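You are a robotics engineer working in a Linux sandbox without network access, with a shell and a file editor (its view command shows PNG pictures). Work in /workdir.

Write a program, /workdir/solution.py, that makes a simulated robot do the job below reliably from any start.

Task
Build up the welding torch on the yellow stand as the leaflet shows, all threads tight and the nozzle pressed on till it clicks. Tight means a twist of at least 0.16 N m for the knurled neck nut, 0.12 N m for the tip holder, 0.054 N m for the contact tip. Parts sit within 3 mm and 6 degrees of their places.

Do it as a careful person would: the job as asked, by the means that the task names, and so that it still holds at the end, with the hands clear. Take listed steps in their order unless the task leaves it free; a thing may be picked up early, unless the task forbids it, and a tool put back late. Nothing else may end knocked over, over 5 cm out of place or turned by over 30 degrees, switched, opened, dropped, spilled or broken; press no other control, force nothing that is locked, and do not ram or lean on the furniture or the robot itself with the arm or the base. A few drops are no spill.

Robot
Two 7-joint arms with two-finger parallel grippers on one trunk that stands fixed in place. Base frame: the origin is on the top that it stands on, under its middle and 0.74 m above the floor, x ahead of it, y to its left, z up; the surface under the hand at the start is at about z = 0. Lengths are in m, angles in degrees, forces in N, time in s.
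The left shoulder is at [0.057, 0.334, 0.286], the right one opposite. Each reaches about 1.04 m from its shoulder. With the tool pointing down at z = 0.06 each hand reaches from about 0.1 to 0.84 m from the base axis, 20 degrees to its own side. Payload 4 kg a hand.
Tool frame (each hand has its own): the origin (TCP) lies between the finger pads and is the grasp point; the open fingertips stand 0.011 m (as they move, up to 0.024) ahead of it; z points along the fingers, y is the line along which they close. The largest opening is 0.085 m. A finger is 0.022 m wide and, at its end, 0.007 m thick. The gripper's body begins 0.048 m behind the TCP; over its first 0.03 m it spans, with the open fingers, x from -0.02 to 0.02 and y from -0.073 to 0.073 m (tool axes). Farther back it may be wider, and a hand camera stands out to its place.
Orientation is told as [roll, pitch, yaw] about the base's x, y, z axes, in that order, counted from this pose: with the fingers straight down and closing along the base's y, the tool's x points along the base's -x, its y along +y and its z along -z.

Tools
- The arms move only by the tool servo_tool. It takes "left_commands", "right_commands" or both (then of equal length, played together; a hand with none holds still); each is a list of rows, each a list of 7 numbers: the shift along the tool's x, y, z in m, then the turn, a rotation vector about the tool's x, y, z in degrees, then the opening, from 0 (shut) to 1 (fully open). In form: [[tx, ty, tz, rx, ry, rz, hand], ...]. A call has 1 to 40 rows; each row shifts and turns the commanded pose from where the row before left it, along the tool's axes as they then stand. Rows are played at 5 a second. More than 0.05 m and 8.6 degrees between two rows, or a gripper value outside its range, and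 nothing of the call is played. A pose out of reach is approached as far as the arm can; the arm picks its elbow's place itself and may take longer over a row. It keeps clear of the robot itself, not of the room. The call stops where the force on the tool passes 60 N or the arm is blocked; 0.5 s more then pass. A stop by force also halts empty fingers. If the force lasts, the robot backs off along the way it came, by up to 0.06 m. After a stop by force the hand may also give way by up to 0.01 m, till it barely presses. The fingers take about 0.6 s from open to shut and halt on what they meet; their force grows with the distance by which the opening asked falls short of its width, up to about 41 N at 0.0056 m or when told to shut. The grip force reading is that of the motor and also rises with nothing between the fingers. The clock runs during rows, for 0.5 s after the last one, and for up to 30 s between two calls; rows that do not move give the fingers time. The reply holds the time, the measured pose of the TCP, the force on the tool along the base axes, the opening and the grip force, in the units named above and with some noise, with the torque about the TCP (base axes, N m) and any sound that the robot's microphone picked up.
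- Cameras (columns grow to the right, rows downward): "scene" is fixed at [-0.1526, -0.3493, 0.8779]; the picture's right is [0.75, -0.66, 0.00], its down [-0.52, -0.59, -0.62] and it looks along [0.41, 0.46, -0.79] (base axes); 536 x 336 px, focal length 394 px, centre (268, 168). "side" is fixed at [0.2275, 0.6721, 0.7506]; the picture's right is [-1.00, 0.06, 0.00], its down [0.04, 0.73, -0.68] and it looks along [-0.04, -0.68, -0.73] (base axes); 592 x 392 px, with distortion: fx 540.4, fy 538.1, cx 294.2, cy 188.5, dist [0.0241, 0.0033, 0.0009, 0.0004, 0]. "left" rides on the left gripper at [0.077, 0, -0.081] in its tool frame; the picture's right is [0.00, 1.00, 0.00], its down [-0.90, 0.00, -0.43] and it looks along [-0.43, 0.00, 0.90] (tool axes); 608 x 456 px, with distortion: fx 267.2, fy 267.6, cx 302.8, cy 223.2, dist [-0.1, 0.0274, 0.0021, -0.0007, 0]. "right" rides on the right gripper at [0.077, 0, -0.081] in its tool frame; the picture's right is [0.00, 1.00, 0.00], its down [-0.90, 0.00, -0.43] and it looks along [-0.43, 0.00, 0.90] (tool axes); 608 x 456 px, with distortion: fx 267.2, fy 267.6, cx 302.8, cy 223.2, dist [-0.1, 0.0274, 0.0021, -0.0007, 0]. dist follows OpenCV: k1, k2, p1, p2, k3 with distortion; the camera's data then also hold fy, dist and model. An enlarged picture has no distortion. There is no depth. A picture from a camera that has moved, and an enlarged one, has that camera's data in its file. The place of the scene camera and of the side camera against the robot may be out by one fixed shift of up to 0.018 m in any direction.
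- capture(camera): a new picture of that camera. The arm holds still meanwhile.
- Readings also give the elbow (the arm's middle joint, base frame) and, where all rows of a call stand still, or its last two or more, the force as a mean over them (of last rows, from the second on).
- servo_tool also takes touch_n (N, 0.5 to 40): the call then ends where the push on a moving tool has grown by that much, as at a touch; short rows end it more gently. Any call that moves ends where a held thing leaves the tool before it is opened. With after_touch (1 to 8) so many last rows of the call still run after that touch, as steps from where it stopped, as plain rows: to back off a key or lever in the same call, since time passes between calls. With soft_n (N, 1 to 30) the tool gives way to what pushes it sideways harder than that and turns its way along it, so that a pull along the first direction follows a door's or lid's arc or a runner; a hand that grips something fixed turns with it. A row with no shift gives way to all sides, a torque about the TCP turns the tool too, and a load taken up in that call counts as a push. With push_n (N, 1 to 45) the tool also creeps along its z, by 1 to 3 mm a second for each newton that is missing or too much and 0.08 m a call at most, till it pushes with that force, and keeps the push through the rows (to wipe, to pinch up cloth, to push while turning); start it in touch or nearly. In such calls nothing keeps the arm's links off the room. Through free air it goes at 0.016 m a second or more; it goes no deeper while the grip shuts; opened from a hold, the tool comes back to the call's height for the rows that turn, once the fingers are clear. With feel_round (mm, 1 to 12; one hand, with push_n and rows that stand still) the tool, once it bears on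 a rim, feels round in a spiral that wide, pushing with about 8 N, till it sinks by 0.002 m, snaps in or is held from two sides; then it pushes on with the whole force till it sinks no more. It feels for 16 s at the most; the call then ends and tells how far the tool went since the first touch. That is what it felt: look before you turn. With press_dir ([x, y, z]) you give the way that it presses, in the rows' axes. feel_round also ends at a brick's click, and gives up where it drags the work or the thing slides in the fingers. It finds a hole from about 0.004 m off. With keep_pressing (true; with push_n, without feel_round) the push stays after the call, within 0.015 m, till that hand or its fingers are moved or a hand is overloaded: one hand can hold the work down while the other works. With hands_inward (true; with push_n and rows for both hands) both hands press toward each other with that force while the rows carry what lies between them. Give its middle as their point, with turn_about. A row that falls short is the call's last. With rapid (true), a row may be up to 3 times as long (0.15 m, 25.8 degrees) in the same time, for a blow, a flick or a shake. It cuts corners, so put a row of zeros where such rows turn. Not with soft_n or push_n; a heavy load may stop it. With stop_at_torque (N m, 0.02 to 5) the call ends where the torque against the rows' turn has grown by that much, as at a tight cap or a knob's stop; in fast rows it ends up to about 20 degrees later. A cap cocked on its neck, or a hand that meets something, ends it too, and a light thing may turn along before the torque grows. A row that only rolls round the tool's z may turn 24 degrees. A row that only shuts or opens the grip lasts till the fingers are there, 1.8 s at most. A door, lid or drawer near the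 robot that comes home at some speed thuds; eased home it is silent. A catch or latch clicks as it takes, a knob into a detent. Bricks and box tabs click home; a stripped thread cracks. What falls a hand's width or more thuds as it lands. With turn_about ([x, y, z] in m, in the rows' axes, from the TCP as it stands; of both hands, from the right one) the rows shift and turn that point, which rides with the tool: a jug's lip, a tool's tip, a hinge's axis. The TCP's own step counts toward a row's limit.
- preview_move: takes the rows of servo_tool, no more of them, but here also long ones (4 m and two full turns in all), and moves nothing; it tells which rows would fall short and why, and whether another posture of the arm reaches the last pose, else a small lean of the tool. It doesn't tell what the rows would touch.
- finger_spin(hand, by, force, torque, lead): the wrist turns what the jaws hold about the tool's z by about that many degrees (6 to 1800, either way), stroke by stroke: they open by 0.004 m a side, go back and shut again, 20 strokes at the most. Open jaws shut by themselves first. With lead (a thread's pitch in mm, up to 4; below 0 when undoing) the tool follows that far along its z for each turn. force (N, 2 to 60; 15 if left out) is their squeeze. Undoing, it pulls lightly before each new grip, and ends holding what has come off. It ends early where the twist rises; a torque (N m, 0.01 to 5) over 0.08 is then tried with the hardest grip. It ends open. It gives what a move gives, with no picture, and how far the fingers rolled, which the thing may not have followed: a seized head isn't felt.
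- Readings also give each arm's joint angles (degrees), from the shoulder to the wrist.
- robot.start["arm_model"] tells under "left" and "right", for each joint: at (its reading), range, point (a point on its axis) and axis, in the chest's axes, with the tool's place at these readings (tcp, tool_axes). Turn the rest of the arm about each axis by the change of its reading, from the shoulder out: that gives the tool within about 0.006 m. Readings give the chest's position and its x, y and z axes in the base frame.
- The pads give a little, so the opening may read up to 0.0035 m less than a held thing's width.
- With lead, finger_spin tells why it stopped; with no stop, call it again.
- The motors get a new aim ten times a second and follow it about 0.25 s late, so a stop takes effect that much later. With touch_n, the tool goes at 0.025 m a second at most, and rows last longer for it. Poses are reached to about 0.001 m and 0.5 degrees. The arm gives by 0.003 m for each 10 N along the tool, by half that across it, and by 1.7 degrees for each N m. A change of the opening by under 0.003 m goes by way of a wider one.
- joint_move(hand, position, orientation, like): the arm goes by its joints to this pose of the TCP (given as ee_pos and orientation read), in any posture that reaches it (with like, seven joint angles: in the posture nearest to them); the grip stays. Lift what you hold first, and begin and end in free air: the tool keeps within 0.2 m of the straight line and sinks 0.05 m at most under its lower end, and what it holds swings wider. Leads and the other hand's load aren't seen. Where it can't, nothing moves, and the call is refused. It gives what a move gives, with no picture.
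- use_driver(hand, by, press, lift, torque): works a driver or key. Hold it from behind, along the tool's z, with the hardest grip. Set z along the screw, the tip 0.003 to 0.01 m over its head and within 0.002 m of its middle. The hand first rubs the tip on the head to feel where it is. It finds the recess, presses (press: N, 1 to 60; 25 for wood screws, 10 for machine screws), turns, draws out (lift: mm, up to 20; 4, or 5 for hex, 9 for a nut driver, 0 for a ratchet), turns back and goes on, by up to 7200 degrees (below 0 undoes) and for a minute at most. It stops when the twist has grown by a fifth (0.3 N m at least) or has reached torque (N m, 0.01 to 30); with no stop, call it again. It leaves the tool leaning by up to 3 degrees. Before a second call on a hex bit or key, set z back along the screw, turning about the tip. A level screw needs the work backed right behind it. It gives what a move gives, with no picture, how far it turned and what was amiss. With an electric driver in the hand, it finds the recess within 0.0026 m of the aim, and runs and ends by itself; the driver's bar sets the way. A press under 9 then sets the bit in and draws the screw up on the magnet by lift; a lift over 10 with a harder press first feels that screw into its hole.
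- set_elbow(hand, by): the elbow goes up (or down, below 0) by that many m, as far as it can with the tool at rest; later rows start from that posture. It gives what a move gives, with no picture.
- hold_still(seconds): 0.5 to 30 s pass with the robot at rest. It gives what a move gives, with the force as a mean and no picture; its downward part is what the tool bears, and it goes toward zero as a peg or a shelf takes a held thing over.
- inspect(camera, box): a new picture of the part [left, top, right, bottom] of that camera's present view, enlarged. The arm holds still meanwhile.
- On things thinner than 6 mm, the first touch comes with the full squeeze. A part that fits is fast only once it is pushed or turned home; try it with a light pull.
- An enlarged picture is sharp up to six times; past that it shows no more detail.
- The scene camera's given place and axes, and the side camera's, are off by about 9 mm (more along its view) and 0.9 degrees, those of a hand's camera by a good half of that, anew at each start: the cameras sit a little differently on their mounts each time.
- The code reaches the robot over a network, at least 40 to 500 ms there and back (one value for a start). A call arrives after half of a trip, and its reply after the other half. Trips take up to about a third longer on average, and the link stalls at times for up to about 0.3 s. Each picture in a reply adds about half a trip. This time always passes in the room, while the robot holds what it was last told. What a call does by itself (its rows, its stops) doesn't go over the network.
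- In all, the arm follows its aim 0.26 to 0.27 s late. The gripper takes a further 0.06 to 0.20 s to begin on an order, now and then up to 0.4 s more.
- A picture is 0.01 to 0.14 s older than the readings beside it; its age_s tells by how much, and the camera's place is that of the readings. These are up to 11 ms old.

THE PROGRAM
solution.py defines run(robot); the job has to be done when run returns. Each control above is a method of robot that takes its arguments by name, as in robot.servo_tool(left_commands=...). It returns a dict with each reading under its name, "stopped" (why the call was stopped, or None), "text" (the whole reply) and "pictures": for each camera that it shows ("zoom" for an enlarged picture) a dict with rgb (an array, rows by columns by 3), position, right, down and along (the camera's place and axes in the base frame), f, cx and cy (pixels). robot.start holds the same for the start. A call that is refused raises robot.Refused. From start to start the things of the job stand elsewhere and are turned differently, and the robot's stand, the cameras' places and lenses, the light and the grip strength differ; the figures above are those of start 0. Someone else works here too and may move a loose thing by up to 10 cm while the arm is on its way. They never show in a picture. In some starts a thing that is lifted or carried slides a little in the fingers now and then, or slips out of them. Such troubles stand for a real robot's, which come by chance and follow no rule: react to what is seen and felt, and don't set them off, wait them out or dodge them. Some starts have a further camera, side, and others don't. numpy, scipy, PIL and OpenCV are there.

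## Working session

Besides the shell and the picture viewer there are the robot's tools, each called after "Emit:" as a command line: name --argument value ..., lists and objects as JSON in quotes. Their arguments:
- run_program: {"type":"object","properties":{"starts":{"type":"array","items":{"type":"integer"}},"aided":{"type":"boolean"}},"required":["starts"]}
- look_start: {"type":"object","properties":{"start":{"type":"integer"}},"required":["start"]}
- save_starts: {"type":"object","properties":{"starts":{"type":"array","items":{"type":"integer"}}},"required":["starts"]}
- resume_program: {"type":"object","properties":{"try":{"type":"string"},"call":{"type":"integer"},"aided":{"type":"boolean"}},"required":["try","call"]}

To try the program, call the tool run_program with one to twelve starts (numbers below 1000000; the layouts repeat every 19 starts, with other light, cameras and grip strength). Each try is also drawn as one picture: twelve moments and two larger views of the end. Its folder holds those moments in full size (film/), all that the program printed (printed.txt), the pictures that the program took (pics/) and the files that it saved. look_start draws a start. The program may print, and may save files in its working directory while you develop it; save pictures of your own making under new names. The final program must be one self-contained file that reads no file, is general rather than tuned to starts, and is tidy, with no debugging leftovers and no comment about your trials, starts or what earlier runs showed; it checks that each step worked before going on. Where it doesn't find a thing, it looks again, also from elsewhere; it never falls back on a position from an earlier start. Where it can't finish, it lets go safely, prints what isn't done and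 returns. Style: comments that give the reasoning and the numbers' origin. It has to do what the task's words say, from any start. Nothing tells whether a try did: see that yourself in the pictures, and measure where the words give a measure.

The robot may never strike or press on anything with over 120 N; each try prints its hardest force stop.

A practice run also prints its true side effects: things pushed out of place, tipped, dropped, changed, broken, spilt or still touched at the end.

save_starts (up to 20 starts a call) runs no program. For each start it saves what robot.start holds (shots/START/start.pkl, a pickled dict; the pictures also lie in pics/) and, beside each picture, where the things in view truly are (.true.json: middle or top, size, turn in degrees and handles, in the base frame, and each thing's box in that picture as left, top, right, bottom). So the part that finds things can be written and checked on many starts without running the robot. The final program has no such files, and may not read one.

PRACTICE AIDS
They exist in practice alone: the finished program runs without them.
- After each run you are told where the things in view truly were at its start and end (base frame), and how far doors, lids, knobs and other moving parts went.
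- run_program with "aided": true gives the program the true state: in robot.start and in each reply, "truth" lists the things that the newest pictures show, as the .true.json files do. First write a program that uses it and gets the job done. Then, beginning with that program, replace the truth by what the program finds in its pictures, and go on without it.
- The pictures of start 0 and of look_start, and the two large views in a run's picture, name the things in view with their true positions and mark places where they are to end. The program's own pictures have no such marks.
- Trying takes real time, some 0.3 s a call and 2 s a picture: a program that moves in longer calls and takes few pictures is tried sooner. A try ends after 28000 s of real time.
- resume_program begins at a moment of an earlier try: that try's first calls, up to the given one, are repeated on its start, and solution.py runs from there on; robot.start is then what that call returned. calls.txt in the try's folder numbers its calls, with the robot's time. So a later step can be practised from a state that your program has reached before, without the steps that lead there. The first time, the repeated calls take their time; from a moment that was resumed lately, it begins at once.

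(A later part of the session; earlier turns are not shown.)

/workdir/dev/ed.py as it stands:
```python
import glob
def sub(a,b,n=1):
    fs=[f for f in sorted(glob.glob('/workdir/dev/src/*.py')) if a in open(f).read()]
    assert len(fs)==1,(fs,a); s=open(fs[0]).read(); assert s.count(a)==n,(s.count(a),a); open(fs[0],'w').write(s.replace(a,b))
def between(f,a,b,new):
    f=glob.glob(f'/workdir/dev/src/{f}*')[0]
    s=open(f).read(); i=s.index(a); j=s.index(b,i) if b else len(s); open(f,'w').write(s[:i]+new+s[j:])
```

Emit:
run_program --starts '[0,2,3,5,9,14]' --aided true

```text
start 0: the program ran to its end; ended at 1473 s after 588 calls; force stops 0; side effects: ts nozzle is still touched; picture: runs/022_start0/film.png
truly, at the start (base frame, m): torch neck middle [0.256, -0.318, 0.065], turned -115.0 degrees; insulator middle [0.236, 0.143, 0.007], turned -139.0 degrees; gas diffuser middle [0.259, 0.243, 0.007], turned 4.0 degrees; knurled neck nut middle [0.28, -0.098, 0.01], turned 39.0 degrees; tip holder middle [0.207, -0.145, 0.014], turned -62.0 degrees; contact tip middle [0.191, -0.076, 0.026], turned 65.0 degrees; gas nozzle middle [0.206, 0.286, 0.034], turned -100.0 degrees; leaflet middle [0.537, 0.029, 0.133], turned -108.0 degrees; nylon block middle [0.269, -0.291, 0.012], turned -115.0 degrees
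truly, at the end (base frame, m): torch neck middle [0.19, -0.04, 0.138], turned -91.0 degrees; insulator middle [0.19, -0.041, 0.179], turned -133.0 degrees; gas diffuser middle [0.191, -0.04, 0.205], turned 0.0 degrees; knurled neck nut middle [0.19, -0.04, 0.098], turned 29.0 degrees; tip holder middle [0.19, -0.04, 0.2], turned -71.0 degrees; contact tip middle [0.19, -0.04, 0.224], turned 47.0 degrees; gas nozzle middle [0.191, -0.041, 0.219], turned -82.0 degrees; nylon block middle [0.269, -0.291, 0.012], turned -115.0 degrees; leaflet middle [0.537, 0.029, 0.133], turned -108.0 degrees
The knurled neck nut holds a twist of 0.21 N m.
The tip holder holds a twist of 0.18 N m.
The contact tip: it catches on its way down.
The contact tip holds a twist of 0.09 N m.
The gas nozzle: it catches on its way down.
EXC AssertionError('dev time cap')
real 2703 cpu 77 sim 1472.9 calls 589

start 2: the program ran to its end; ended at 1518 s after 625 calls; force stops 0; side effects: ts nozzle is still touched; picture: runs/022_start2/film.png
truly, at the start (base frame, m): torch neck middle [0.689, -0.104, 0.065], turned 7.0 degrees; insulator middle [0.282, -0.137, 0.007], turned -116.0 degrees; gas diffuser middle [0.224, -0.041, 0.007], turned 152.0 degrees; knurled neck nut middle [0.202, -0.266, 0.01], turned -85.0 degrees; tip holder middle [0.612, 0.046, 0.014], turned 160.0 degrees; contact tip middle [0.445, -0.145, 0.026], turned -161.0 degrees; gas nozzle middle [0.287, -0.074, 0.034], turned -143.0 degrees; leaflet middle [0.506, 0.246, 0.133], turned -11.0 degrees; nylon block middle [0.659, -0.108, 0.012], turned 7.0 degrees
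truly, at the end (base frame, m): torch neck middle [0.44, -0.11, 0.138], turned -1.0 degrees; insulator middle [0.441, -0.11, 0.179], turned 127.0 degrees; gas diffuser middle [0.397, 0.05, 0.01], turned -103.0 degrees; knurled neck nut middle [0.44, -0.11, 0.098], turned -139.0 degrees; tip holder middle [0.44, -0.11, 0.2], turned 120.0 degrees; contact tip middle [0.44, -0.11, 0.224], turned -140.0 degrees; gas nozzle middle [0.438, -0.108, 0.223], turned -153.0 degrees; nylon block middle [0.659, -0.108, 0.012], turned 7.0 degrees; leaflet middle [0.506, 0.246, 0.133], turned -11.0 degrees
The knurled neck nut holds a twist of 0.22 N m.
The insulator: it catches on its way down.
The tip holder holds a twist of 0.18 N m.
The contact tip holds a twist of 0.08 N m.
The gas nozzle: it catches on its way down.
The gas nozzle: it catches on its way down.
EXC AssertionError('dev time cap')
real 2701 cpu 83 sim 1517.5 calls 626

start 3: the program ran to its end; ended at 1740 s after 781 calls; force stops 0; side effects: ts tip on the floor; picture: runs/022_start3/film.png
truly, at the start (base frame, m): torch neck middle [0.299, -0.461, 0.065], turned -68.0 degrees; insulator middle [0.289, 0.156, 0.007], turned 153.0 degrees; gas diffuser middle [0.049, 0.178, 0.007], turned 74.0 degrees; knurled neck nut middle [0.066, -0.173, 0.01], turned -143.0 degrees; tip holder middle [0.279, 0.016, 0.014], turned -80.0 degrees; contact tip middle [0.255, -0.542, 0.016], turned 131.0 degrees; gas nozzle middle [0.357, -0.044, 0.034], turned 57.0 degrees; leaflet middle [0.544, -0.239, 0.133], turned -106.0 degrees; nylon block middle [0.287, -0.433, 0.012], turned -68.0 degrees
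truly, at the end (base frame, m): torch neck middle [0.19, -0.14, 0.138], turned 88.0 degrees; insulator middle [0.19, -0.14, 0.179], turned -111.0 degrees; gas diffuser middle [0.19, -0.14, 0.205], turned 0.0 degrees; knurled neck nut middle [0.19, -0.14, 0.098], turned -103.0 degrees; tip holder middle [0.19, -0.14, 0.2], turned -95.0 degrees; gas nozzle middle [0.357, -0.044, 0.034], turned 57.0 degrees; leaflet middle [0.544, -0.239, 0.133], turned -106.0 degrees
The torch neck: it catches on its way down.
The knurled neck nut holds a twist of 0.22 N m.
The tip holder holds a twist of 0.17 N m.
The contact tip: it did not stay in its place.
The contact tip: the fingers closed to 0 mm, which is not its width.
EXC AssertionError('dev time cap')
real 2702 cpu 358 sim 1740.5 calls 782

start 5: the program ran to its end; ended at 1291 s after 356 calls; force stops 0; side effects: none; picture: runs/022_start5/film.png
truly, at the start (base frame, m): torch neck middle [0.703, -0.017, 0.065], turned 10.0 degrees; insulator middle [0.103, -0.19, 0.007], turned -106.0 degrees; gas diffuser middle [0.335, -0.239, 0.007], turned 18.0 degrees; knurled neck nut middle [0.257, -0.147, 0.01], turned -156.0 degrees; tip holder middle [0.672, -0.186, 0.014], turned -135.0 degrees; contact tip middle [0.736, -0.191, 0.016], turned -109.0 degrees; gas nozzle middle [0.432, -0.014, 0.034], turned -65.0 degrees; leaflet middle [0.496, 0.222, 0.133], turned -1.0 degrees
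truly, at the end (base frame, m): torch neck middle [0.44, -0.11, 0.138], turned -2.0 degrees; insulator middle [0.44, -0.11, 0.179], turned -75.0 degrees; gas diffuser middle [0.44, -0.11, 0.205], turned 62.0 degrees; knurled neck nut middle [0.44, -0.11, 0.098], turned 158.0 degrees; tip holder middle [0.44, -0.11, 0.2], turned -141.0 degrees; contact tip middle [0.44, -0.039, 0.005], turned 165.0 degrees; gas nozzle middle [0.432, -0.014, 0.034], turned -65.0 degrees; leaflet middle [0.496, 0.222, 0.133], turned -1.0 degrees
The knurled neck nut holds a twist of 0.20 N m.
The tip holder holds a twist of 0.18 N m.
The contact tip: it catches on its way down.
The contact tip: it did not stay in its place.
The contact tip: no hand can get at it.
The contact tip: no hand can get at it.
The contact tip: no hand can get at it.
The contact tip: no hand can get at it.
The contact tip: no hand can get at it.
The contact tip: no hand can get at it.
The contact tip: no hand can get at it.
The contact tip: no hand can get at it.
Giving up: the contact tip will not go on. Not done: contact tip, gas nozzle
real 2296 cpu 696 sim 1291.4 calls 357

start 9: the program ran to its end; ended at 1423 s after 640 calls; force stops 0; side effects: ts nozzle is still touched; picture: runs/022_start9/film.png
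truly, at the start (base frame, m): torch neck middle [0.835, -0.113, 0.065], turned -1.0 degrees; insulator middle [0.342, -0.008, 0.007], turned 158.0 degrees; gas diffuser middle [0.386, -0.313, 0.007], turned 79.0 degrees; knurled neck nut middle [0.297, -0.099, 0.01], turned -63.0 degrees; tip holder middle [0.605, -0.192, 0.014], turned 106.0 degrees; contact tip middle [0.852, -0.067, 0.005], turned 32.0 degrees; gas nozzle middle [0.208, -0.03, 0.034], turned 176.0 degrees; leaflet middle [0.451, 0.198, 0.133], turned -7.0 degrees
truly, at the end (base frame, m): torch neck middle [0.54, -0.11, 0.138], turned 0.0 degrees; insulator middle [0.54, -0.11, 0.179], turned 152.0 degrees; gas diffuser middle [0.54, -0.109, 0.205], turned 64.0 degrees; knurled neck nut middle [0.54, -0.11, 0.098], turned -88.0 degrees; tip holder middle [0.54, -0.11, 0.2], turned -106.0 degrees; contact tip middle [0.54, -0.11, 0.224], turned -95.0 degrees; gas nozzle middle [0.54, -0.112, 0.253], turned 132.0 degrees; nylon block middle [0.785, -0.133, 0.012], turned -1.0 degrees; leaflet middle [0.451, 0.198, 0.133], turned -7.0 degrees
The knurled neck nut holds a twist of 0.21 N m.
The tip holder: it slipped out of the fingers.
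The tip holder holds a twist of 0.20 N m.
The contact tip holds a twist of 0.09 N m.
The gas nozzle: it catches on its way down.
The gas nozzle: it catches on its way down.
The gas nozzle: it catches on its way down.
EXC AssertionError('dev time cap')
real 2702 cpu 135 sim 1423.1 calls 641

start 14: the program ran to its end; ended at 1410 s after 671 calls; force stops 0; side effects: ts nozzle is still touched; picture: runs/022_start14/film.png
truly, at the start (base frame, m): torch neck middle [0.885, -0.151, 0.065], turned 22.0 degrees; insulator middle [0.399, -0.139, 0.007], turned -7.0 degrees; gas diffuser middle [0.573, -0.015, 0.007], turned 73.0 degrees; knurled neck nut middle [0.736, -0.087, 0.01], turned -160.0 degrees; tip holder middle [0.44, -0.064, 0.014], turned -161.0 degrees; contact tip middle [0.864, -0.201, 0.016], turned 38.0 degrees; gas nozzle middle [0.267, -0.173, 0.034], turned 93.0 degrees; leaflet middle [0.532, 0.238, 0.133], turned 5.0 degrees
truly, at the end (base frame, m): torch neck middle [0.54, -0.11, 0.138], turned 0.0 degrees; insulator middle [0.54, -0.11, 0.179], turned 11.0 degrees; gas diffuser middle [0.54, -0.11, 0.205], turned 72.0 degrees; knurled neck nut middle [0.54, -0.11, 0.098], turned 164.0 degrees; tip holder middle [0.54, -0.11, 0.2], turned 171.0 degrees; contact tip middle [0.54, -0.11, 0.224], turned 54.0 degrees; gas nozzle middle [0.54, -0.108, 0.314], turned -108.0 degrees; leaflet middle [0.532, 0.238, 0.133], turned 5.0 degrees; nylon block middle [0.857, -0.163, 0.012], turned 22.0 degrees
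The knurled neck nut holds a twist of 0.23 N m.
The tip holder: the fingers closed to 0 mm, which is not its width.
The tip holder holds a twist of 0.18 N m.
The contact tip: it catches on its way down.
The contact tip holds a twist of 0.10 N m.
The gas nozzle: it slipped out of the fingers.
The gas nozzle: it slipped out of the fingers.
The gas nozzle: it catches on its way down.
The gas nozzle: it slipped out of the fingers.
The gas nozzle: it slipped out of the fingers.
The gas nozzle: it catches on its way down.
The gas nozzle: there is no place to set the gas nozzle down.
The gas nozzle: there is no place to set the gas nozzle down.
The gas nozzle: there is no place to set the gas nozzle down.
The gas nozzle: there is no place to set the gas nozzle down.
Giving up: the gas nozzle will not go on. Not done: gas nozzle
The hands are not clear: there is no place to set the gas nozzle down.
real 2491 cpu 98 sim 1410.2 calls 672
```

```bash
cd /workdir; cat dev/f1.txt | grep -v "holds a twist of" | cut -c1-200 | tail -30; grep -n "contact tip is on" runs/022_start0/log.txt; awk '/contact tip is on/{f=1} f' runs/022_start0/log.txt | cut -c1-190 | head -70
```

```text
## 1 [neck l 10 z80 9s] [nut l -30 z27 5s] <l -20 arc 300 6s> 
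   The torch is built up. lrllllrrrrss sim 781 calls 220 pics 66 cpu 34
## 4 [neck r -20 z81 5s] [nut r -30 z27 5s] <r -30 arc 180 6s> 
   The torch is built up. lrllllrrrrss sim 819 calls 230 pics 66 cpu 31
## 5 [neck r 10 z80 5s] [nut r -30 z27 10s] <r -30 arc 270 4s> 
   The torch is built up. lrlrrrrss sim 739 calls 213 pics 63 cpu 49
## 6 [neck r -20 z81 4s] [nut r -30 z27 6s] <r -30 arc 165 7s> 
   The torch is built up. lrllllrrrrss sim 788 calls 226 pics 66 cpu 26
## 7 [neck r -10 z80 4s] [nut r -30 z27 9s] <r -30 arc 180 6s> 
   The torch is built up. lrllllrrrrss sim 769 calls 227 pics 66 cpu 33
## 8 [neck r 20 z81 2s] [nut r 20 z27 4s] <r -20 arc 300 5s> 
   The torch is built up. lrrrrrss sim 678 calls 202 pics 62 cpu 31
## 9 [neck r 30 z81 4s] [nut r -30 z27 12s] <r -20 arc 300 6s> 
   The torch is built up. lrllllrrrrss sim 767 calls 222 pics 68 cpu 132
## 11 [neck r 30 z61 4s] [nut r 30 z27 4s] <r -20 arc 300 6s> 
   The torch is built up. lrlllrrrrss sim 740 calls 214 pics 65 cpu 39
## 12 [neck r -20 z81 6s] [nut r -30 z27 5s] <l -20 arc 210 6s> 
   The torch is built up. lrllllrrrrss sim 803 calls 229 pics 66 cpu 27
## 13 [neck r 10 z80 4s] [nut r -30 z27 7s] <r -30 arc 270 4s> 
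   The torch is built up. lrlrrrrss sim 708 calls 205 pics 63 cpu 41
## 14 [neck r 30 z61 3s] [nut r 30 z27 7s] <r -20 arc 300 5s> 
   The torch is built up. lrlllrrrrss sim 711 calls 205 pics 65 cpu 42
## 15 [neck r -10 z80 8s] [nut r -30 z27 5s] <l -20 arc 270 6s> 
   The torch is built up. lrllllrrrrss sim 797 calls 225 pics 66 cpu 32
## 16 [neck r -10 z80 5s] [nut r -30 z27 6s] <l -20 arc 195 7s> 
   The torch is built up. lrllllrrrrss sim 847 calls 238 pics 66 cpu 35
## 17 [neck l -10 z80 10s] [nut l -30 z27 2s] <l -30 arc 300 4s> 
   The torch is built up. lrllllrrrrss sim 737 calls 218 pics 66 cpu 28
## 18 [neck r 30 z81 2s] [nut r 30 z27 8s] <r -20 arc 300 6s> 
   The torch is built up. lrllllrrrrss sim 769 calls 221 pics 66 cpu 31
131:The contact tip is on.
The contact tip is on.
PLAN gas nozzle right lean 10 [0.2061 0.2868 0.0296] q [  73.   65.   49.    8.   72. -134.]
 #449 t1196 reco nozzle ri OK s0.81 sh1.00 c0.59 alt0.39 [0.2063 0.2863 0.0335] tilt0.0 err [ 0.3  0.3 -0.5] T0 0.2s
 #456 t1213 meas nozzle ri+sc OK s0.75 sh1.00 c0.59 alt0.00 [ 0.1875 -0.0411  0.3142] tilt0.7 err [-0.5 -0.1  1.2] T0 0.3s
   #460 t1226 servo r [0.1901, -0.0396, 0.2165] F [0.5, 0.4, -2.0] T [-0.01, -0.01, -0.01] w 0.0266 row 22: TOUCH
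   #462 t1230 servo r [0.1913, -0.0391, 0.217] F [-0.1, -0.6, -1.8] T [-0.02, -0.02, -0.01] w 0.0266 row 4: TOUCH
   #464 t1233 servo r [0.1913, -0.039, 0.2166] F [-0.2, 0.1, -1.9] T [0.01, -0.01, 0.01] w 0.0266 row 4: TOUCH
   #466 t1236 servo r [0.192, -0.04, 0.2164] F [0.1, 0.5, -1.0] T [0.02, -0.04, -0.05] w 0.0266 row 5: TOUCH
   #468 t1240 servo r [0.1913, -0.0411, 0.2164] F [-1.2, -0.4, -1.5] T [0.0, -0.03, 0.0] w 0.0266 row 4: TOUCH
   #470 t1243 servo r [0.1901, -0.04, 0.2166] F [0.4, 0.9, -1.7] T [-0.02, -0.03, 0.01] w 0.0266 row 4: TOUCH
   #472 t1246 servo r [0.1902, -0.0392, 0.2167] F [0.0, -0.2, -1.8] T [-0.02, 0.0, -0.01] w 0.0266 row 4: TOUCH
   #474 t1250 servo r [0.1927, -0.0393, 0.2155] F [-1.1, -0.4, 0.1] T [0.01, 0.0, 0.03] w 0.0266 row 5: TOUCH
   #476 t1253 servo r [0.1893, -0.0404, 0.2163] F [-0.3, 0.6, -2.4] T [0.0, 0.01, 0.01] w 0.0266 row 3: TOUCH
   #478 t1257 servo r [0.1908, -0.0372, 0.2158] F [-0.2, 0.0, 0.6] T [0.0, -0.02, -0.01] w 0.0266 row 4: TOUCH
 #481 t1261 meas nozzle ri OK s0.74 sh1.00 c0.57 alt0.00 [ 0.1902 -0.0398  0.3135] tilt0.3 err [0.2 0.2 1.5] T0 0.2s
   #485 t1273 servo r [0.1903, -0.0393, 0.2166] F [0.2, -0.7, -2.1] T [0.0, 0.03, 0.01] w 0.0266 row 22: TOUCH
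   #487 t1277 servo r [0.1909, -0.0389, 0.2163] F [1.4, -0.3, -1.3] T [-0.02, 0.0, 0.01] w 0.0266 row 4: TOUCH
   #489 t1280 servo r [0.192, -0.0385, 0.2158] F [0.5, 0.1, 0.3] T [-0.05, 0.0, 0.03] w 0.0266 row 5: TOUCH
   #491 t1284 servo r [0.1917, -0.0404, 0.2157] F [-0.4, -0.2, -2.5] T [0.04, -0.01, 0.0] w 0.0266 row 4: TOUCH
   #493 t1287 servo r [0.191, -0.0406, 0.2166] F [-0.1, 0.4, -1.3] T [0.01, -0.02, -0.03] w 0.0266 row 4: TOUCH
   #495 t1290 servo r [0.19, -0.0407, 0.2157] F [0.2, -0.5, 0.3] T [-0.04, -0.02, 0.0] w 0.0266 row 5: TOUCH
   #497 t1294 servo r [0.1895, -0.0389, 0.2162] F [-0.4, -0.3, -1.2] T [-0.02, 0.03, 0.0] w 0.0266 row 3: TOUCH
   #499 t1297 servo r [0.1927, -0.0392, 0.2158] F [0.0, -0.7, -0.3] T [-0.02, 0.03, -0.02] w 0.0266 row 4: TOUCH
   #501 t1301 servo r [0.1895, -0.0398, 0.2166] F [0.0, 0.0, 1.0] T [-0.01, -0.02, 0.02] w 0.0266 row 4: TOUCH
   #503 t1304 servo r [0.1906, -0.0388, 0.2169] F [-0.1, -0.1, -2.1] T [-0.03, 0.0, 0.01] w 0.0266 row 4: TOUCH
   #505 t1308 servo r [0.1918, -0.0377, 0.2155] F [-0.2, -0.1, -0.2] T [-0.01, 0.0, -0.01] w 0.0266 row 6: TOUCH
   #507 t1311 servo r [0.1927, -0.0396, 0.2155] F [-0.5, -0.2, 0.1] T [-0.03, 0.0, -0.04] w 0.0266 row 4: TOUCH
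   #509 t1315 servo r [0.1924, -0.0414, 0.2163] F [0.3, 1.4, -1.7] T [0.05, 0.01, 0.01] w 0.0266 row 3: TOUCH
   #511 t1318 servo r [0.1906, -0.0418, 0.2155] F [0.5, 0.4, 0.4] T [-0.01, -0.03, 0.03] w 0.0266 row 5: TOUCH
   #513 t1322 servo r [0.1897, -0.0414, 0.2155] F [0.5, -0.1, 0.3] T [0.01, 0.0, 0.03] w 0.0266 row 4: TOUCH
   #515 t1325 servo r [0.1895, -0.0391, 0.2155] F [0.0, -0.5, 0.5] T [-0.04, 0.04, -0.01] w 0.0266 row 3: TOUCH
   #517 t1328 servo r [0.1901, -0.0385, 0.2155] F [-1.2, 0.0, 0.0] T [0.02, 0.02, 0.01] w 0.0266 row 4: TOUCH
The gas nozzle: it catches on its way down.
 #521 t1334 meas nozzle ri+sc OK s0.72 sh0.99 c0.59 alt0.00 [0.242  0.1414 0.1262] tilt0.4 err [-0.   0.4  1.2] T0 0.2s
   #524 t1344 servo r [0.3106, 0.1404, 0.0298] F [-0.1, 0.5, -0.6] T [0.0, 0.02, -0.03] w 0.0266 row 9: TOUCH
PLAN gas nozzle right lean 0 [0.3099 0.1402 0.0345] q [ 62.  48.  88.  -0.  44. -99.]
 #528 t1356 reco nozzle ri OK s0.68 sh1.00 c0.81 alt0.41 [0.31   0.1403 0.0335] tilt0.0 err [-0.   0.3 -0.5] T0 0.2s
 #535 t1372 meas nozzle ri+sc OK s0.74 sh1.00 c0.66 alt0.00 [ 0.1893 -0.0385  0.3155] tilt0.4 err [-0.7 -0.5  1.5] T0 0.2s
   #539 t1385 servo r [0.1886, -0.0404, 0.2202] F [0.3, 0.7, 0.7] T [0.03, -0.03, -0.03] w 0.0267 row 22: TOUCH
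   #541 t1388 servo r [0.1899, -0.0394, 0.2194] F [-0.7, 0.1, -1.6] T [-0.02, 0.0, 0.0] w 0.0267 row 4: TOUCH
   #543 t1391 servo r [0.1903, -0.0392, 0.2196] F [0.3, 0.2, -1.3] T [-0.03, 0.02, 0.01] w 0.0267 row 4: TOUCH
   #545 t1395 servo r [0.1911, -0.0404, 0.2199] F [-0.1, -0.4, -1.0] T [0.0, -0.01, -0.01] w 0.0267 row 4: TOUCH
   #547 t1398 servo r [0.1899, -0.0404, 0.2199] F [0.9, 0.9, -1.7] T [0.04, 0.03, -0.05] w 0.0267 row 4: TOUCH
   #549 t1401 servo r [0.1889, -0.0402, 0.2198] F [-0.3, -0.7, -0.2] T [-0.05, -0.03, 0.04] w 0.0267 row 4: TOUCH
   #551 t1405 servo r [0.1893, -0.0395, 0.2199] F [0.3, 0.1, -2.2] T [0.01, 0.0, 0.02] w 0.0267 row 4: TOUCH
   #553 t1408 servo r [0.1915, -0.0392, 0.219] F [-1.1, 0.1, 0.2] T [-0.02, 0.0, 0.04] w 0.0267 row 5: TOUCH
   #555 t1412 servo r [0.1879, -0.0407, 0.2196] F [-0.1, 0.5, -0.6] T [0.02, 0.01, 0.03] w 0.0267 row 3: TOUCH
   #557 t1416 servo r [0.1902, -0.0383, 0.2189] F [0.0, -0.6, 0.1] T [-0.03, -0.01, -0.02] w 0.0267 row 5: TOUCH
 #560 t1419 meas nozzle ri OK s0.74 sh1.00 c0.63 alt0.00 [ 0.1894 -0.0396  0.3138] tilt0.4 err [-0.6 -0.6  1.8] T0 0.2s
   #564 t1432 servo r [0.1905, -0.0395, 0.2194] F [-0.4, -0.6, -1.2] T [0.0, 0.0, 0.0] w 0.0267 row 22: TOUCH
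   #566 t1435 servo r [0.1898, -0.039, 0.2196] F [-0.1, -0.5, -0.5] T [0.01, 0.02, 0.0] w 0.0267 row 4: TOUCH
   #568 t1438 servo r [0.1911, -0.0392, 0.2187] F [0.2, 0.7, 0.2] T [-0.01, 0.05, 0.01] w 0.0267 row 5: TOUCH
   #570 t1442 servo r [0.1915, -0.0403, 0.2201] F [-0.3, 0.2, -0.4] T [-0.02, 0.01, 0.02] w 0.0267 row 4: TOUCH
   #572 t1445 servo r [0.1896, -0.0406, 0.22] F [1.1, 0.3, -1.2] T [0.01, 0.0, -0.02] w 0.0267 row 4: TOUCH
   #574 t1448 servo r [0.1897, -0.0403, 0.2196] F [0.1, -0.6, -1.0] T [0.0, -0.01, 0.02] w 0.0267 row 4: TOUCH
   #576 t1452 servo r [0.1893, -0.0397, 0.2203] F [-0.3, 0.1, -1.5] T [-0.02, 0.0, 0.01] w 0.0267 row 4: TOUCH
   #578 t1455 servo r [0.192, -0.0393, 0.2189] F [-0.5, 0.8, 0.5] T [0.02, 0.03, 0.01] w 0.0267 row 5: TOUCH
   #580 t1459 servo r [0.1886, -0.0402, 0.2195] F [0.4, 0.3, -2.1] T [-0.01, -0.01, 0.0] w 0.0267 row 4: TOUCH
   #582 t1462 servo r [0.1897, -0.0386, 0.2203] F [-0.7, -1.4, -1.5] T [-0.04, -0.02, -0.01] w 0.0267 row 4: TOUCH
   #584 t1466 servo r [0.1913, -0.0382, 0.2189] F [-0.1, 0.4, 0.3] T [-0.04, 0.01, 0.03] w 0.0267 row 5: TOUCH
   #586 t1469 servo r [0.1925, -0.0402, 0.2186] F [-0.4, 0.2, -0.5] T [0.02, 0.03, 0.03] w 0.0267 row 4: TOUCH
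   #588 t1473 servo r [0.191, -0.0414, 0.2186] F [-0.3, -0.5, 0.2] T [0.0, 0.03, 0.03] w 0.0267 row 4: TOUCH
Traceback (most recent call last):
  File "solution.py", line 1935, in run
    try: _run(_Rec(robot))
         ~~~~^^^^^^^^^^^^^
  File "solution.py", line 1862, in run
    job.build()
    ~~~~~~~~~^^
  File "solution.py", line 1377, in build
```

```bash
cd /workdir; ls runs; grep -l -i "snap" runs/*/printed.txt runs/*/log.txt 2>/dev/null
```

```text
002_start10
003_start2
004_start2
005_start2
006_start2
007_start2
008_start2
009_start2
010_start2
011_start2
012_start2
013_start2
014_start2
015_start2
016_start2
018_start14
018_start9
019_start12
019_start5
020_start0
020_start2
020_start3
020_start5
020_start8
021_start5
022_start0
022_start14
022_start2
022_start3
022_start5
022_start9
runs/016_start2/printed.txt
```

```bash
cd /workdir; grep -n -i -B45 -A12 "snap" runs/016_start2/printed.txt | cut -c1-200 | tail -90; grep -n -i "nozzle" dev/e4.py dev/e3.py dev/t1[0-3].py | head -20
```

```text
1-go err [ -2.1  -0.7 -10.6] [ 0.437  -0.1102  0.2274] [0.1, 0.0, -160.0] F [ 1.4  0.4 -0.7] T [-0.05, -0.02, 0.01] w 0.0262 gf 31.8 sw -17 q7 6.5 t 915.4 []
2-   TRUTH [('gas nozzle', [0.438, -0.11, 0.223], -145.0, 2, [0.189, 0.257])]
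3-go err [ 1.3  0.  26.2] [ 0.4383 -0.1102  0.2236] [0.1, 0.0, -160.1] F [0.7 0.  0.3] T [0.01, -0.01, -0.01] w 0.0262 gf 32.2 sw -18 q7 6.6 t 917.4 ["stopped in row 3 (right hand): the force on the t
4-   TRUTH [('gas nozzle', [0.438, -0.11, 0.22], -145.0, 1, [0.186, 0.253])]
5-[ 0.4385 -0.11    0.2235] [0.1, -0.4, 3.61] [] ['stopped', 'text', 'time', 'chest position', 'chest axes', 'truth', 'pictures']
6-[ 0.4383 -0.1098  0.2234] [0.38, -0.48, 5.71] [] ['stopped', 'text', 'time', 'chest position', 'chest axes', 'truth', 'pictures']
7-[ 0.439  -0.1095  0.2232] [-0.64, -1.15, 10.96] [] ['stopped', 'text', 'time', 'chest position', 'chest axes', 'truth', 'pictures']
8-   TRUTH [('gas nozzle', [0.439, -0.109, 0.219], -145.0, 1, [0.186, 0.253])]
9-[ 0.4391 -0.1094  0.2231] [-0.76, -0.95, 13.12] [] ['stopped', 'text', 'time', 'chest position', 'chest axes', 'truth', 'pictures']
10-[ 0.4393 -0.1094  0.2229] [-1.92, -1.64, 17.14] [] ['stopped', 'text', 'time', 'chest position', 'chest axes', 'truth', 'pictures']
11-[ 0.4386 -0.1097  0.215 ] [0.83, -0.57, 5.11] [] ['stopped', 'text', 'time', 'chest position', 'chest axes', 'truth', 'pictures']
12-   TRUTH [('gas nozzle', [0.438, -0.11, 0.213], -145.0, 3, [0.179, 0.248])]
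13-[ 0.439  -0.1096  0.2148] [0.74, -0.93, 9.13] [] ['stopped', 'text', 'time', 'chest position', 'chest axes', 'truth', 'pictures']
14-[ 0.4392 -0.1096  0.214 ] [0.18, -1.29, 10.85] [] ['stopped', 'text', 'time', 'chest position', 'chest axes', 'truth', 'pictures']
15:[ 0.4391 -0.1091  0.2107] [0.62, -0.56, 9.47] ['heard: snap'] ['stopped', 'text', 'time', 'chest position', 'chest axes', 'heard', 'truth', 'pictures']
16-   TRUTH [('gas nozzle', [0.438, -0.109, 0.209], -145.0, 3, [0.175, 0.243])]
17-[ 0.4394 -0.1094  0.2103] [0.73, -0.87, 12.75] [] ['stopped', 'text', 'time', 'chest position', 'chest axes', 'truth', 'pictures']
18-[ 0.4398 -0.1093  0.2096] [0.29, -1.42, 13.96] [] ['stopped', 'text', 'time', 'chest position', 'chest axes', 'truth', 'pictures']
19-[ 0.44   -0.1092  0.2084] [-0.12, -1.53, 15.76] [] ['stopped', 'text', 'time', 'chest position', 'chest axes', 'truth', 'pictures']
20-   TRUTH [('gas nozzle', [0.44, -0.109, 0.208], -145.0, 0, [0.175, 0.242])]
21-[ 0.4402 -0.1093  0.2083] [-1.26, -1.6, 18.86] [] ['stopped', 'text', 'time', 'chest position', 'chest axes', 'truth', 'pictures']
22-[ 0.4406 -0.1094  0.2037] [1.17, -0.27, 15.51] [] ['stopped', 'text', 'time', 'chest position', 'chest axes', 'truth', 'pictures']
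23-   TRUTH [('gas nozzle', [0.44, -0.109, 0.208], -145.0, 0, [0.175, 0.242])]
24-fingers [ 0.4403 -0.1094  0.2036] [-0.1, 0.5, -160.0] F [ 0.3  0.4 -0.3] T [0.0, -0.01, -0.03] w 0.0506 gf 0.0 sw -17 q7 7.6 t 945.9 []
25-go err [-1.6 -1.2 -7.8] [ 0.439  -0.1106  0.2659] [0.0, 0.2, -160.0] F [ 0.6  0.8 -0.3] T [0.02, -0.02, 0.0] w 0.0506 gf 0.1 sw -15 q7 4.3 t 947.2 []
26-TRUTH [('torch neck', [0.44, -0.11, 0.138], -2.0, 0, [0.083, 0.193]), ('insulator', [0.44, -0.11, 0.179], -119.0, 0, [0.172, 0.186]), ('gas diffuser', [0.44, -0.11, 0.205], 153.0, 0, [0.198, 0.212]
```

```bash
cd /workdir; awk '/knurled neck nut is on/{f=1} /contact tip is on/{f=0} f' runs/022_start2/log.txt | cut -c1-170 | grep -v "torque against" | awk 'NR<14 || !/TOUCH/' | head -60
```

```text
The knurled neck nut is on.
PLAN insulator left lean 0 [ 0.2812 -0.1368  0.0303] q [-65.  47.  91.   0.  42.   8.]
 #184 t455 reco nozzle le OK s0.60 sh1.00 c0.87 alt0.41 [ 0.287  -0.0721  0.0335] tilt0.0 err [ 0.   1.9 -0.5] T0 0.2s
 #185 t455 reco insulator le OK s0.66 sh1.00 c0.88 alt0.47 [ 0.282  -0.1366  0.007 ] tilt0.0 err [0.  0.4 0. ] T0 0.2s
 #191 t470 meas insulator le OK s0.62 sh0.75 c0.60 alt0.00 [ 0.4387 -0.1063  0.2274] tilt3.2 err [-1.3  2.7 -1.6] T1 0.2s
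   #195 t480 servo l [0.4415, -0.1114, 0.2136] F [-0.2, 0.2, 0.3] T [0.0, -0.01, 0.01] w 0.0204 row 14: TOUCH
   #197 t483 servo l [0.4401, -0.1103, 0.2133] F [-0.6, -0.7, 1.2] T [-0.05, 0.01, 0.03] w 0.0204 row 4: TOUCH
   #199 t487 servo l [0.4417, -0.1104, 0.2135] F [0.1, 0.7, 0.7] T [-0.02, 0.03, -0.01] w 0.0204 row 5: TOUCH
   #201 t490 servo l [0.4412, -0.1115, 0.2135] F [-1.0, 0.8, 1.0] T [0.0, 0.01, 0.02] w 0.0204 row 4: TOUCH
   #203 t494 servo l [0.4407, -0.1122, 0.2135] F [0.4, -0.3, 1.5] T [0.0, 0.0, -0.02] w 0.0204 row 5: TOUCH
   #205 t497 servo l [0.44, -0.112, 0.2135] F [-0.5, 0.6, -0.1] T [0.0, 0.02, -0.02] w 0.0204 row 4: TOUCH
   #207 t500 servo l [0.4392, -0.1108, 0.2134] F [-0.2, 0.7, 0.9] T [0.0, 0.02, 0.02] w 0.0204 row 4: TOUCH
   #209 t504 servo l [0.4423, -0.1105, 0.2136] F [0.3, 1.1, -0.3] T [-0.01, 0.05, 0.0] w 0.0204 row 4: TOUCH
 #217 t515 meas insulator le+sc OK s0.53 sh0.75 c0.66 alt0.00 [ 0.4412 -0.1105  0.2266] tilt0.1 err [-0.8  1.5 -2.4] T4 0.3s
The insulator: it catches on its way down.
 #258 t589 meas insulator le+ri OK s0.69 sh0.75 c0.65 alt0.00 [ 0.4507 -0.2815  0.0483] tilt1.8 err [-0.3  0.5 -0.7] T3 0.2s
PLAN insulator left lean 0 [0.3102 0.0702 0.0304] q [-46.  35. 123.  -0.  22. 132.]
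 #265 t610 reco insulator le OK s0.65 sh1.00 c0.87 alt0.45 [0.31   0.0703 0.007 ] tilt0.0 err [0.  0.3 0. ] T0 0.2s
 #272 t624 meas insulator le+sc OK s0.63 sh0.76 c0.59 alt0.00 [ 0.4402 -0.1098  0.2266] tilt0.7 err [0.2 0.2 0.6] T1 0.3s
 #280 t639 meas insulator le+sc OK s0.56 sh1.00 c0.73 alt0.00 [ 0.4395 -0.1098  0.1791] tilt2.2 err [-0.5  0.2  0.1] T0 0.2s
The insulator is on.
PLAN tip holder left lean 0 [0.6126 0.0462 0.0406] q [-27.  57.  64.   0.  58. 129.]
 #282 t645 reco holder le OK s0.64 sh1.00 c0.85 alt0.37 [0.6114 0.0462 0.014 ] tilt0.0 err [-0.6  0.2  0. ] T0 0.3s
 #289 t660 meas holder le+sc OK s0.56 sh0.75 c0.64 alt0.00 [ 0.4401 -0.1098  0.2346] tilt0.5 err [0.1 0.2 0.6] T1 0.2s
 #297 t672 meas holder le+sc OK s0.72 sh1.00 c0.66 alt0.00 [ 0.4396 -0.1098  0.2048] tilt0.5 err [-0.4  0.2 -0.2] T0 0.2s
STROKES right lean 0 z 0.2175 arc 240
The tip holder holds a twist of 0.18 N m.
 #347 t841 meas holder ri+le OK s0.70 sh1.00 c0.67 alt0.00 [ 0.4402 -0.1099  0.2005] tilt0.2 err [0.2 0.1 0.5] T0 0.2s
The tip holder is on.
PLAN gas diffuser left lean 0 [ 0.2239 -0.0424  0.0284] q [-66.  38. 114.   0.  28.   4.]
 #352 t862 reco nozzle le OK s0.66 sh1.00 c0.84 alt0.37 [ 0.288  -0.0744  0.0335] tilt0.0 err [ 1.  -0.4 -0.5] T0 0.3s
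 #353 t862 reco diffuser le OK s0.75 sh1.00 c0.38 alt0.33 [ 0.2238 -0.0408  0.007 ] tilt0.0 err [-0.2  0.2  0. ] T0 0.2s
 #359 t878 meas diffuser le OK s0.79 sh0.84 c0.16 alt0.00 [ 0.4404 -0.1102  0.2498] tilt1.1 err [ 0.4 -0.2  0.8] T0 0.2s
 #367 t892 meas diffuser le+sc OK s0.72 sh0.96 c0.51 alt0.00 [ 0.4402 -0.1102  0.2049] tilt1.1 err [ 0.2 -0.2 -0.1] T0 0.2s
The gas diffuser is on.
PLAN contact tip right lean -20 [ 0.4457 -0.1604  0.0465] q [  9.  38. 116.  42.  31.  60.]
 #372 t911 reco tip ri OK s0.59 sh1.00 c0.75 alt0.51 [ 0.4452 -0.1447  0.0256] tilt0.0 err [ 0.2  0.3 -0.4] T0 0.3s
 #379 t926 meas tip ri+le NO s0.42 sh0.92 c0.40 alt0.00 [ 0.44   -0.1084  0.2582] tilt0.8 err [-0.   0.6  0.2] T1 0.3s
 #387 t938 meas tip ri+le OK s0.76 sh0.87 c0.86 alt0.00 [ 0.4406 -0.1101  0.2283] tilt1.2 err [ 0.6 -0.1  0.3] T0 0.2s
STROKES right lean 0 z 0.2446 arc 270
   #390 t954 set_e r [0.4403, -0.1097, 0.247] F [-0.3, -0.3, 1.1] T [-0.05, -0.04, -0.03] w 0.0194 right hand out of reach, approached as far as the arm can: row 1
The contact tip holds a twist of 0.08 N m.
 #438 t1106 meas tip ri+le OK s0.64 sh0.81 c0.77 alt0.00 [ 0.4408 -0.1103  0.2238] tilt0.3 err [ 0.8 -0.3 -0.2] T0 0.2s
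```

```bash
cd /workdir; awk '/gas diffuser is on/{f=1} /contact tip is on/{f=0} f' runs/022_start5/log.txt | cut -c1-150 | head -64
```

```text
The gas diffuser is on.
PLAN contact tip right lean 0 [ 0.7369 -0.1906  0.0326] q [12. 69. 39.  0. 72.  3.]
 #255 t653 reco tip ri OK s0.68 sh1.00 c0.85 alt0.29 [ 0.736  -0.1907  0.016 ] tilt0.0 err [-0.   0.3  0. ] T0 0.2s
 #261 t667 meas tip ri OK s0.64 sh0.92 c0.68 alt0.00 [ 0.4326 -0.1156  0.2483] tilt3.2 err [-6.4 -3.6 -8.7] T0 0.2s
 #269 t679 meas tip ri+sc OK s0.49 sh0.91 c0.68 alt0.00 [ 0.44   -0.11    0.2571] tilt0.1 err [-7.  -3.  -7.9] T4 0.2s
The contact tip: it catches on its way down.
 #278 t695 meas tip ri+sc OK s0.49 sh0.90 c0.67 alt0.00 [0.2389 0.0003 0.0743] tilt0.5 err [-4.1 -6.7 -7.7] T4 0.3s
PLAN contact tip right lean 0 [0.241 0.    0.029] q [ 61.  36. 120.  -0.  24.  -4.]
 #285 t708 reco tip ri OK s0.67 sh1.00 c0.86 alt0.28 [0.2448 0.0059 0.016 ] tilt0.0 err [-0.2 -0.1  0. ] T0 0.2s
 #291 t722 meas tip ri OK s0.65 sh0.88 c0.67 alt0.00 [ 0.4322 -0.1134  0.2509] tilt2.6 err [-5.8 -3.4 -7.1] T0 0.2s
   #295 t730 servo r [0.446, -0.1051, 0.2472] F [0.6, -0.3, 0.4] T [0.0, 0.01, -0.04] w 0.0097 row 10: TOUCH
   #296 t732 servo r [0.4461, -0.1051, 0.2472] F [-0.4, -0.2, 0.2] T [0.03, 0.01, -0.01] w 0.0203 heard: thud
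 #299 t734 meas tip ri+sc NO s0.11 sh0.70 c0.05 alt0.00 [ 0.4396 -0.1083  0.2147] tilt0.3 err [ -0.4 -69.3 209.7] T90 0.2s
 #304 t743 meas tip le+sc NO s0.09 sh0.82 c0.02 alt0.00 [ 0.4391 -0.1087  0.2223] tilt0.3 err [ -0.9 -69.7 217.3] T90 0.2s
 #306 t743 meas tip le+sc NO s0.14 sh0.87 c0.02 alt0.00 [ 0.4404 -0.1096  0.2239] tilt0.2 err [  0.4 -70.6 218.9] T90 0.2s
The contact tip: it did not stay in its place.
 #308 t743 meas tip le+sc NO s0.06 sh0.73 c0.02 alt0.00 [ 0.4404 -0.1105  0.2219] tilt0.4 err [  0.4 -71.5 216.9] T90 0.2s
 #310 t743 meas tip le+sc NO s0.06 sh0.73 c0.02 alt0.00 [ 0.4401 -0.1102  0.2216] tilt0.3 err [  0.1 -71.2 216.6] T90 0.2s
 #312 t743 meas tip le+sc NO s0.14 sh0.87 c0.02 alt0.00 [ 0.4404 -0.1096  0.2239] tilt0.2 err [  0.4 -70.6 218.9] T90 0.2s
 #318 t751 reco block ri OK s0.74 sh1.00 c0.90 alt0.00 [ 0.6738 -0.0211  0.012 ] tilt0.0 err [-0.2  0.9  0. ] T0 0.3s
 #319 t751 reco tip le NO s0.22 sh1.00 c0.00 alt0.00 [0.6325 0.3123 0.016 ] tilt0.0 err [192.5 351.3  11. ] T90 0.6s
 #320 t751 reco tip le NO s0.21 sh1.00 c0.00 alt0.00 [0.4673 0.3197 0.016 ] tilt0.0 err [ 27.3 358.7  11. ] T90 0.6s
 #321 t751 reco tip le NO s0.33 sh1.00 c0.00 alt0.00 [0.3735 0.305  0.016 ] tilt0.0 err [-66.5 344.   11. ] T90 0.6s
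 #322 t751 reco tip sc OK s0.79 sh0.95 c0.91 alt0.42 [ 0.4397 -0.0369  0.005 ] tilt90.0 err [-0.3  2.1  0. ] T90 0.5s
PLAN contact tip NONE
 #324 t790 reco nozzle ri OK s0.73 sh0.96 c0.70 alt0.42 [ 0.432  -0.0134  0.0335] tilt0.0 err [-0.   0.6 -0.5] T0 0.3s
 #325 t790 reco tip ri OK s0.67 sh0.99 c0.87 alt0.37 [ 0.4405 -0.0385  0.005 ] tilt90.0 err [0.5 0.5 0. ] T90 0.3s
PLAN contact tip NONE
The contact tip: no hand can get at it.
PLAN contact tip NONE
 #328 t856 reco nozzle ri OK s0.78 sh0.99 c0.69 alt0.34 [ 0.4318 -0.0136  0.0335] tilt0.0 err [-0.2  0.4 -0.5] T0 0.3s
 #329 t856 reco tip ri OK s0.67 sh0.99 c0.89 alt0.34 [ 0.4403 -0.0388  0.005 ] tilt90.0 err [0.3 0.2 0. ] T90 0.3s
PLAN contact tip NONE
The contact tip: no hand can get at it.
PLAN contact tip NONE
 #332 t922 reco nozzle ri OK s0.75 sh0.99 c0.71 alt0.41 [ 0.432  -0.0134  0.0335] tilt0.0 err [ 0.   0.6 -0.5] T0 0.3s
 #333 t922 reco tip ri OK s0.70 sh0.98 c0.90 alt0.37 [ 0.4404 -0.0386  0.005 ] tilt90.0 err [0.4 0.4 0. ] T90 0.3s
PLAN contact tip NONE
The contact tip: no hand can get at it.
PLAN contact tip NONE
 #336 t987 reco nozzle ri OK s0.75 sh0.99 c0.70 alt0.37 [ 0.432  -0.0134  0.0335] tilt0.0 err [ 0.   0.6 -0.5] T0 0.4s
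 #337 t987 reco tip ri OK s0.67 sh0.99 c0.90 alt0.33 [ 0.4405 -0.0387  0.005 ] tilt90.0 err [0.5 0.3 0. ] T90 0.3s
PLAN contact tip NONE
The contact tip: no hand can get at it.
PLAN contact tip NONE
 #340 t1053 reco nozzle ri OK s0.77 sh1.00 c0.70 alt0.44 [ 0.4318 -0.0134  0.0335] tilt0.0 err [-0.2  0.6 -0.5] T0 0.3s
 #341 t1053 reco tip ri OK s0.69 sh0.99 c0.90 alt0.36 [ 0.4403 -0.0386  0.005 ] tilt90.0 err [0.3 0.4 0. ] T90 0.3s
PLAN contact tip NONE
The contact tip: no hand can get at it.
PLAN contact tip NONE
 #344 t1119 reco nozzle ri OK s0.78 sh1.00 c0.70 alt0.42 [ 0.4317 -0.0132  0.0335] tilt0.0 err [-0.3  0.8 -0.5] T0 0.3s
 #345 t1119 reco tip ri OK s0.71 sh0.99 c0.89 alt0.37 [ 0.4402 -0.0384  0.005 ] tilt90.0 err [0.2 0.6 0. ] T90 0.3s
PLAN contact tip NONE
The contact tip: no hand can get at it.
PLAN contact tip NONE
 #348 t1184 reco nozzle ri OK s0.73 sh0.99 c0.70 alt0.43 [ 0.4317 -0.0133  0.0335] tilt0.0 err [-0.3  0.7 -0.5] T0 0.2s
 #349 t1184 reco tip ri OK s0.67 sh0.99 c0.90 alt0.33 [ 0.4401 -0.0386  0.005 ] tilt90.0 err [0.1 0.4 0. ] T90 0.2s
PLAN contact tip NONE
The contact tip: no hand can get at it.
PLAN contact tip NONE
 #352 t1250 reco nozzle ri OK s0.73 sh0.99 c0.71 alt0.36 [ 0.4319 -0.0137  0.0335] tilt0.0 err [-0.1  0.3 -0.5] T0 0.3s
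 #353 t1250 reco tip ri OK s0.68 sh0.97 c0.87 alt0.32 [ 0.4402 -0.0389  0.005 ] tilt90.0 err [0.2 0.1 0. ] T90 0.2s
PLAN contact tip NONE
The contact tip: no hand can get at it.
```

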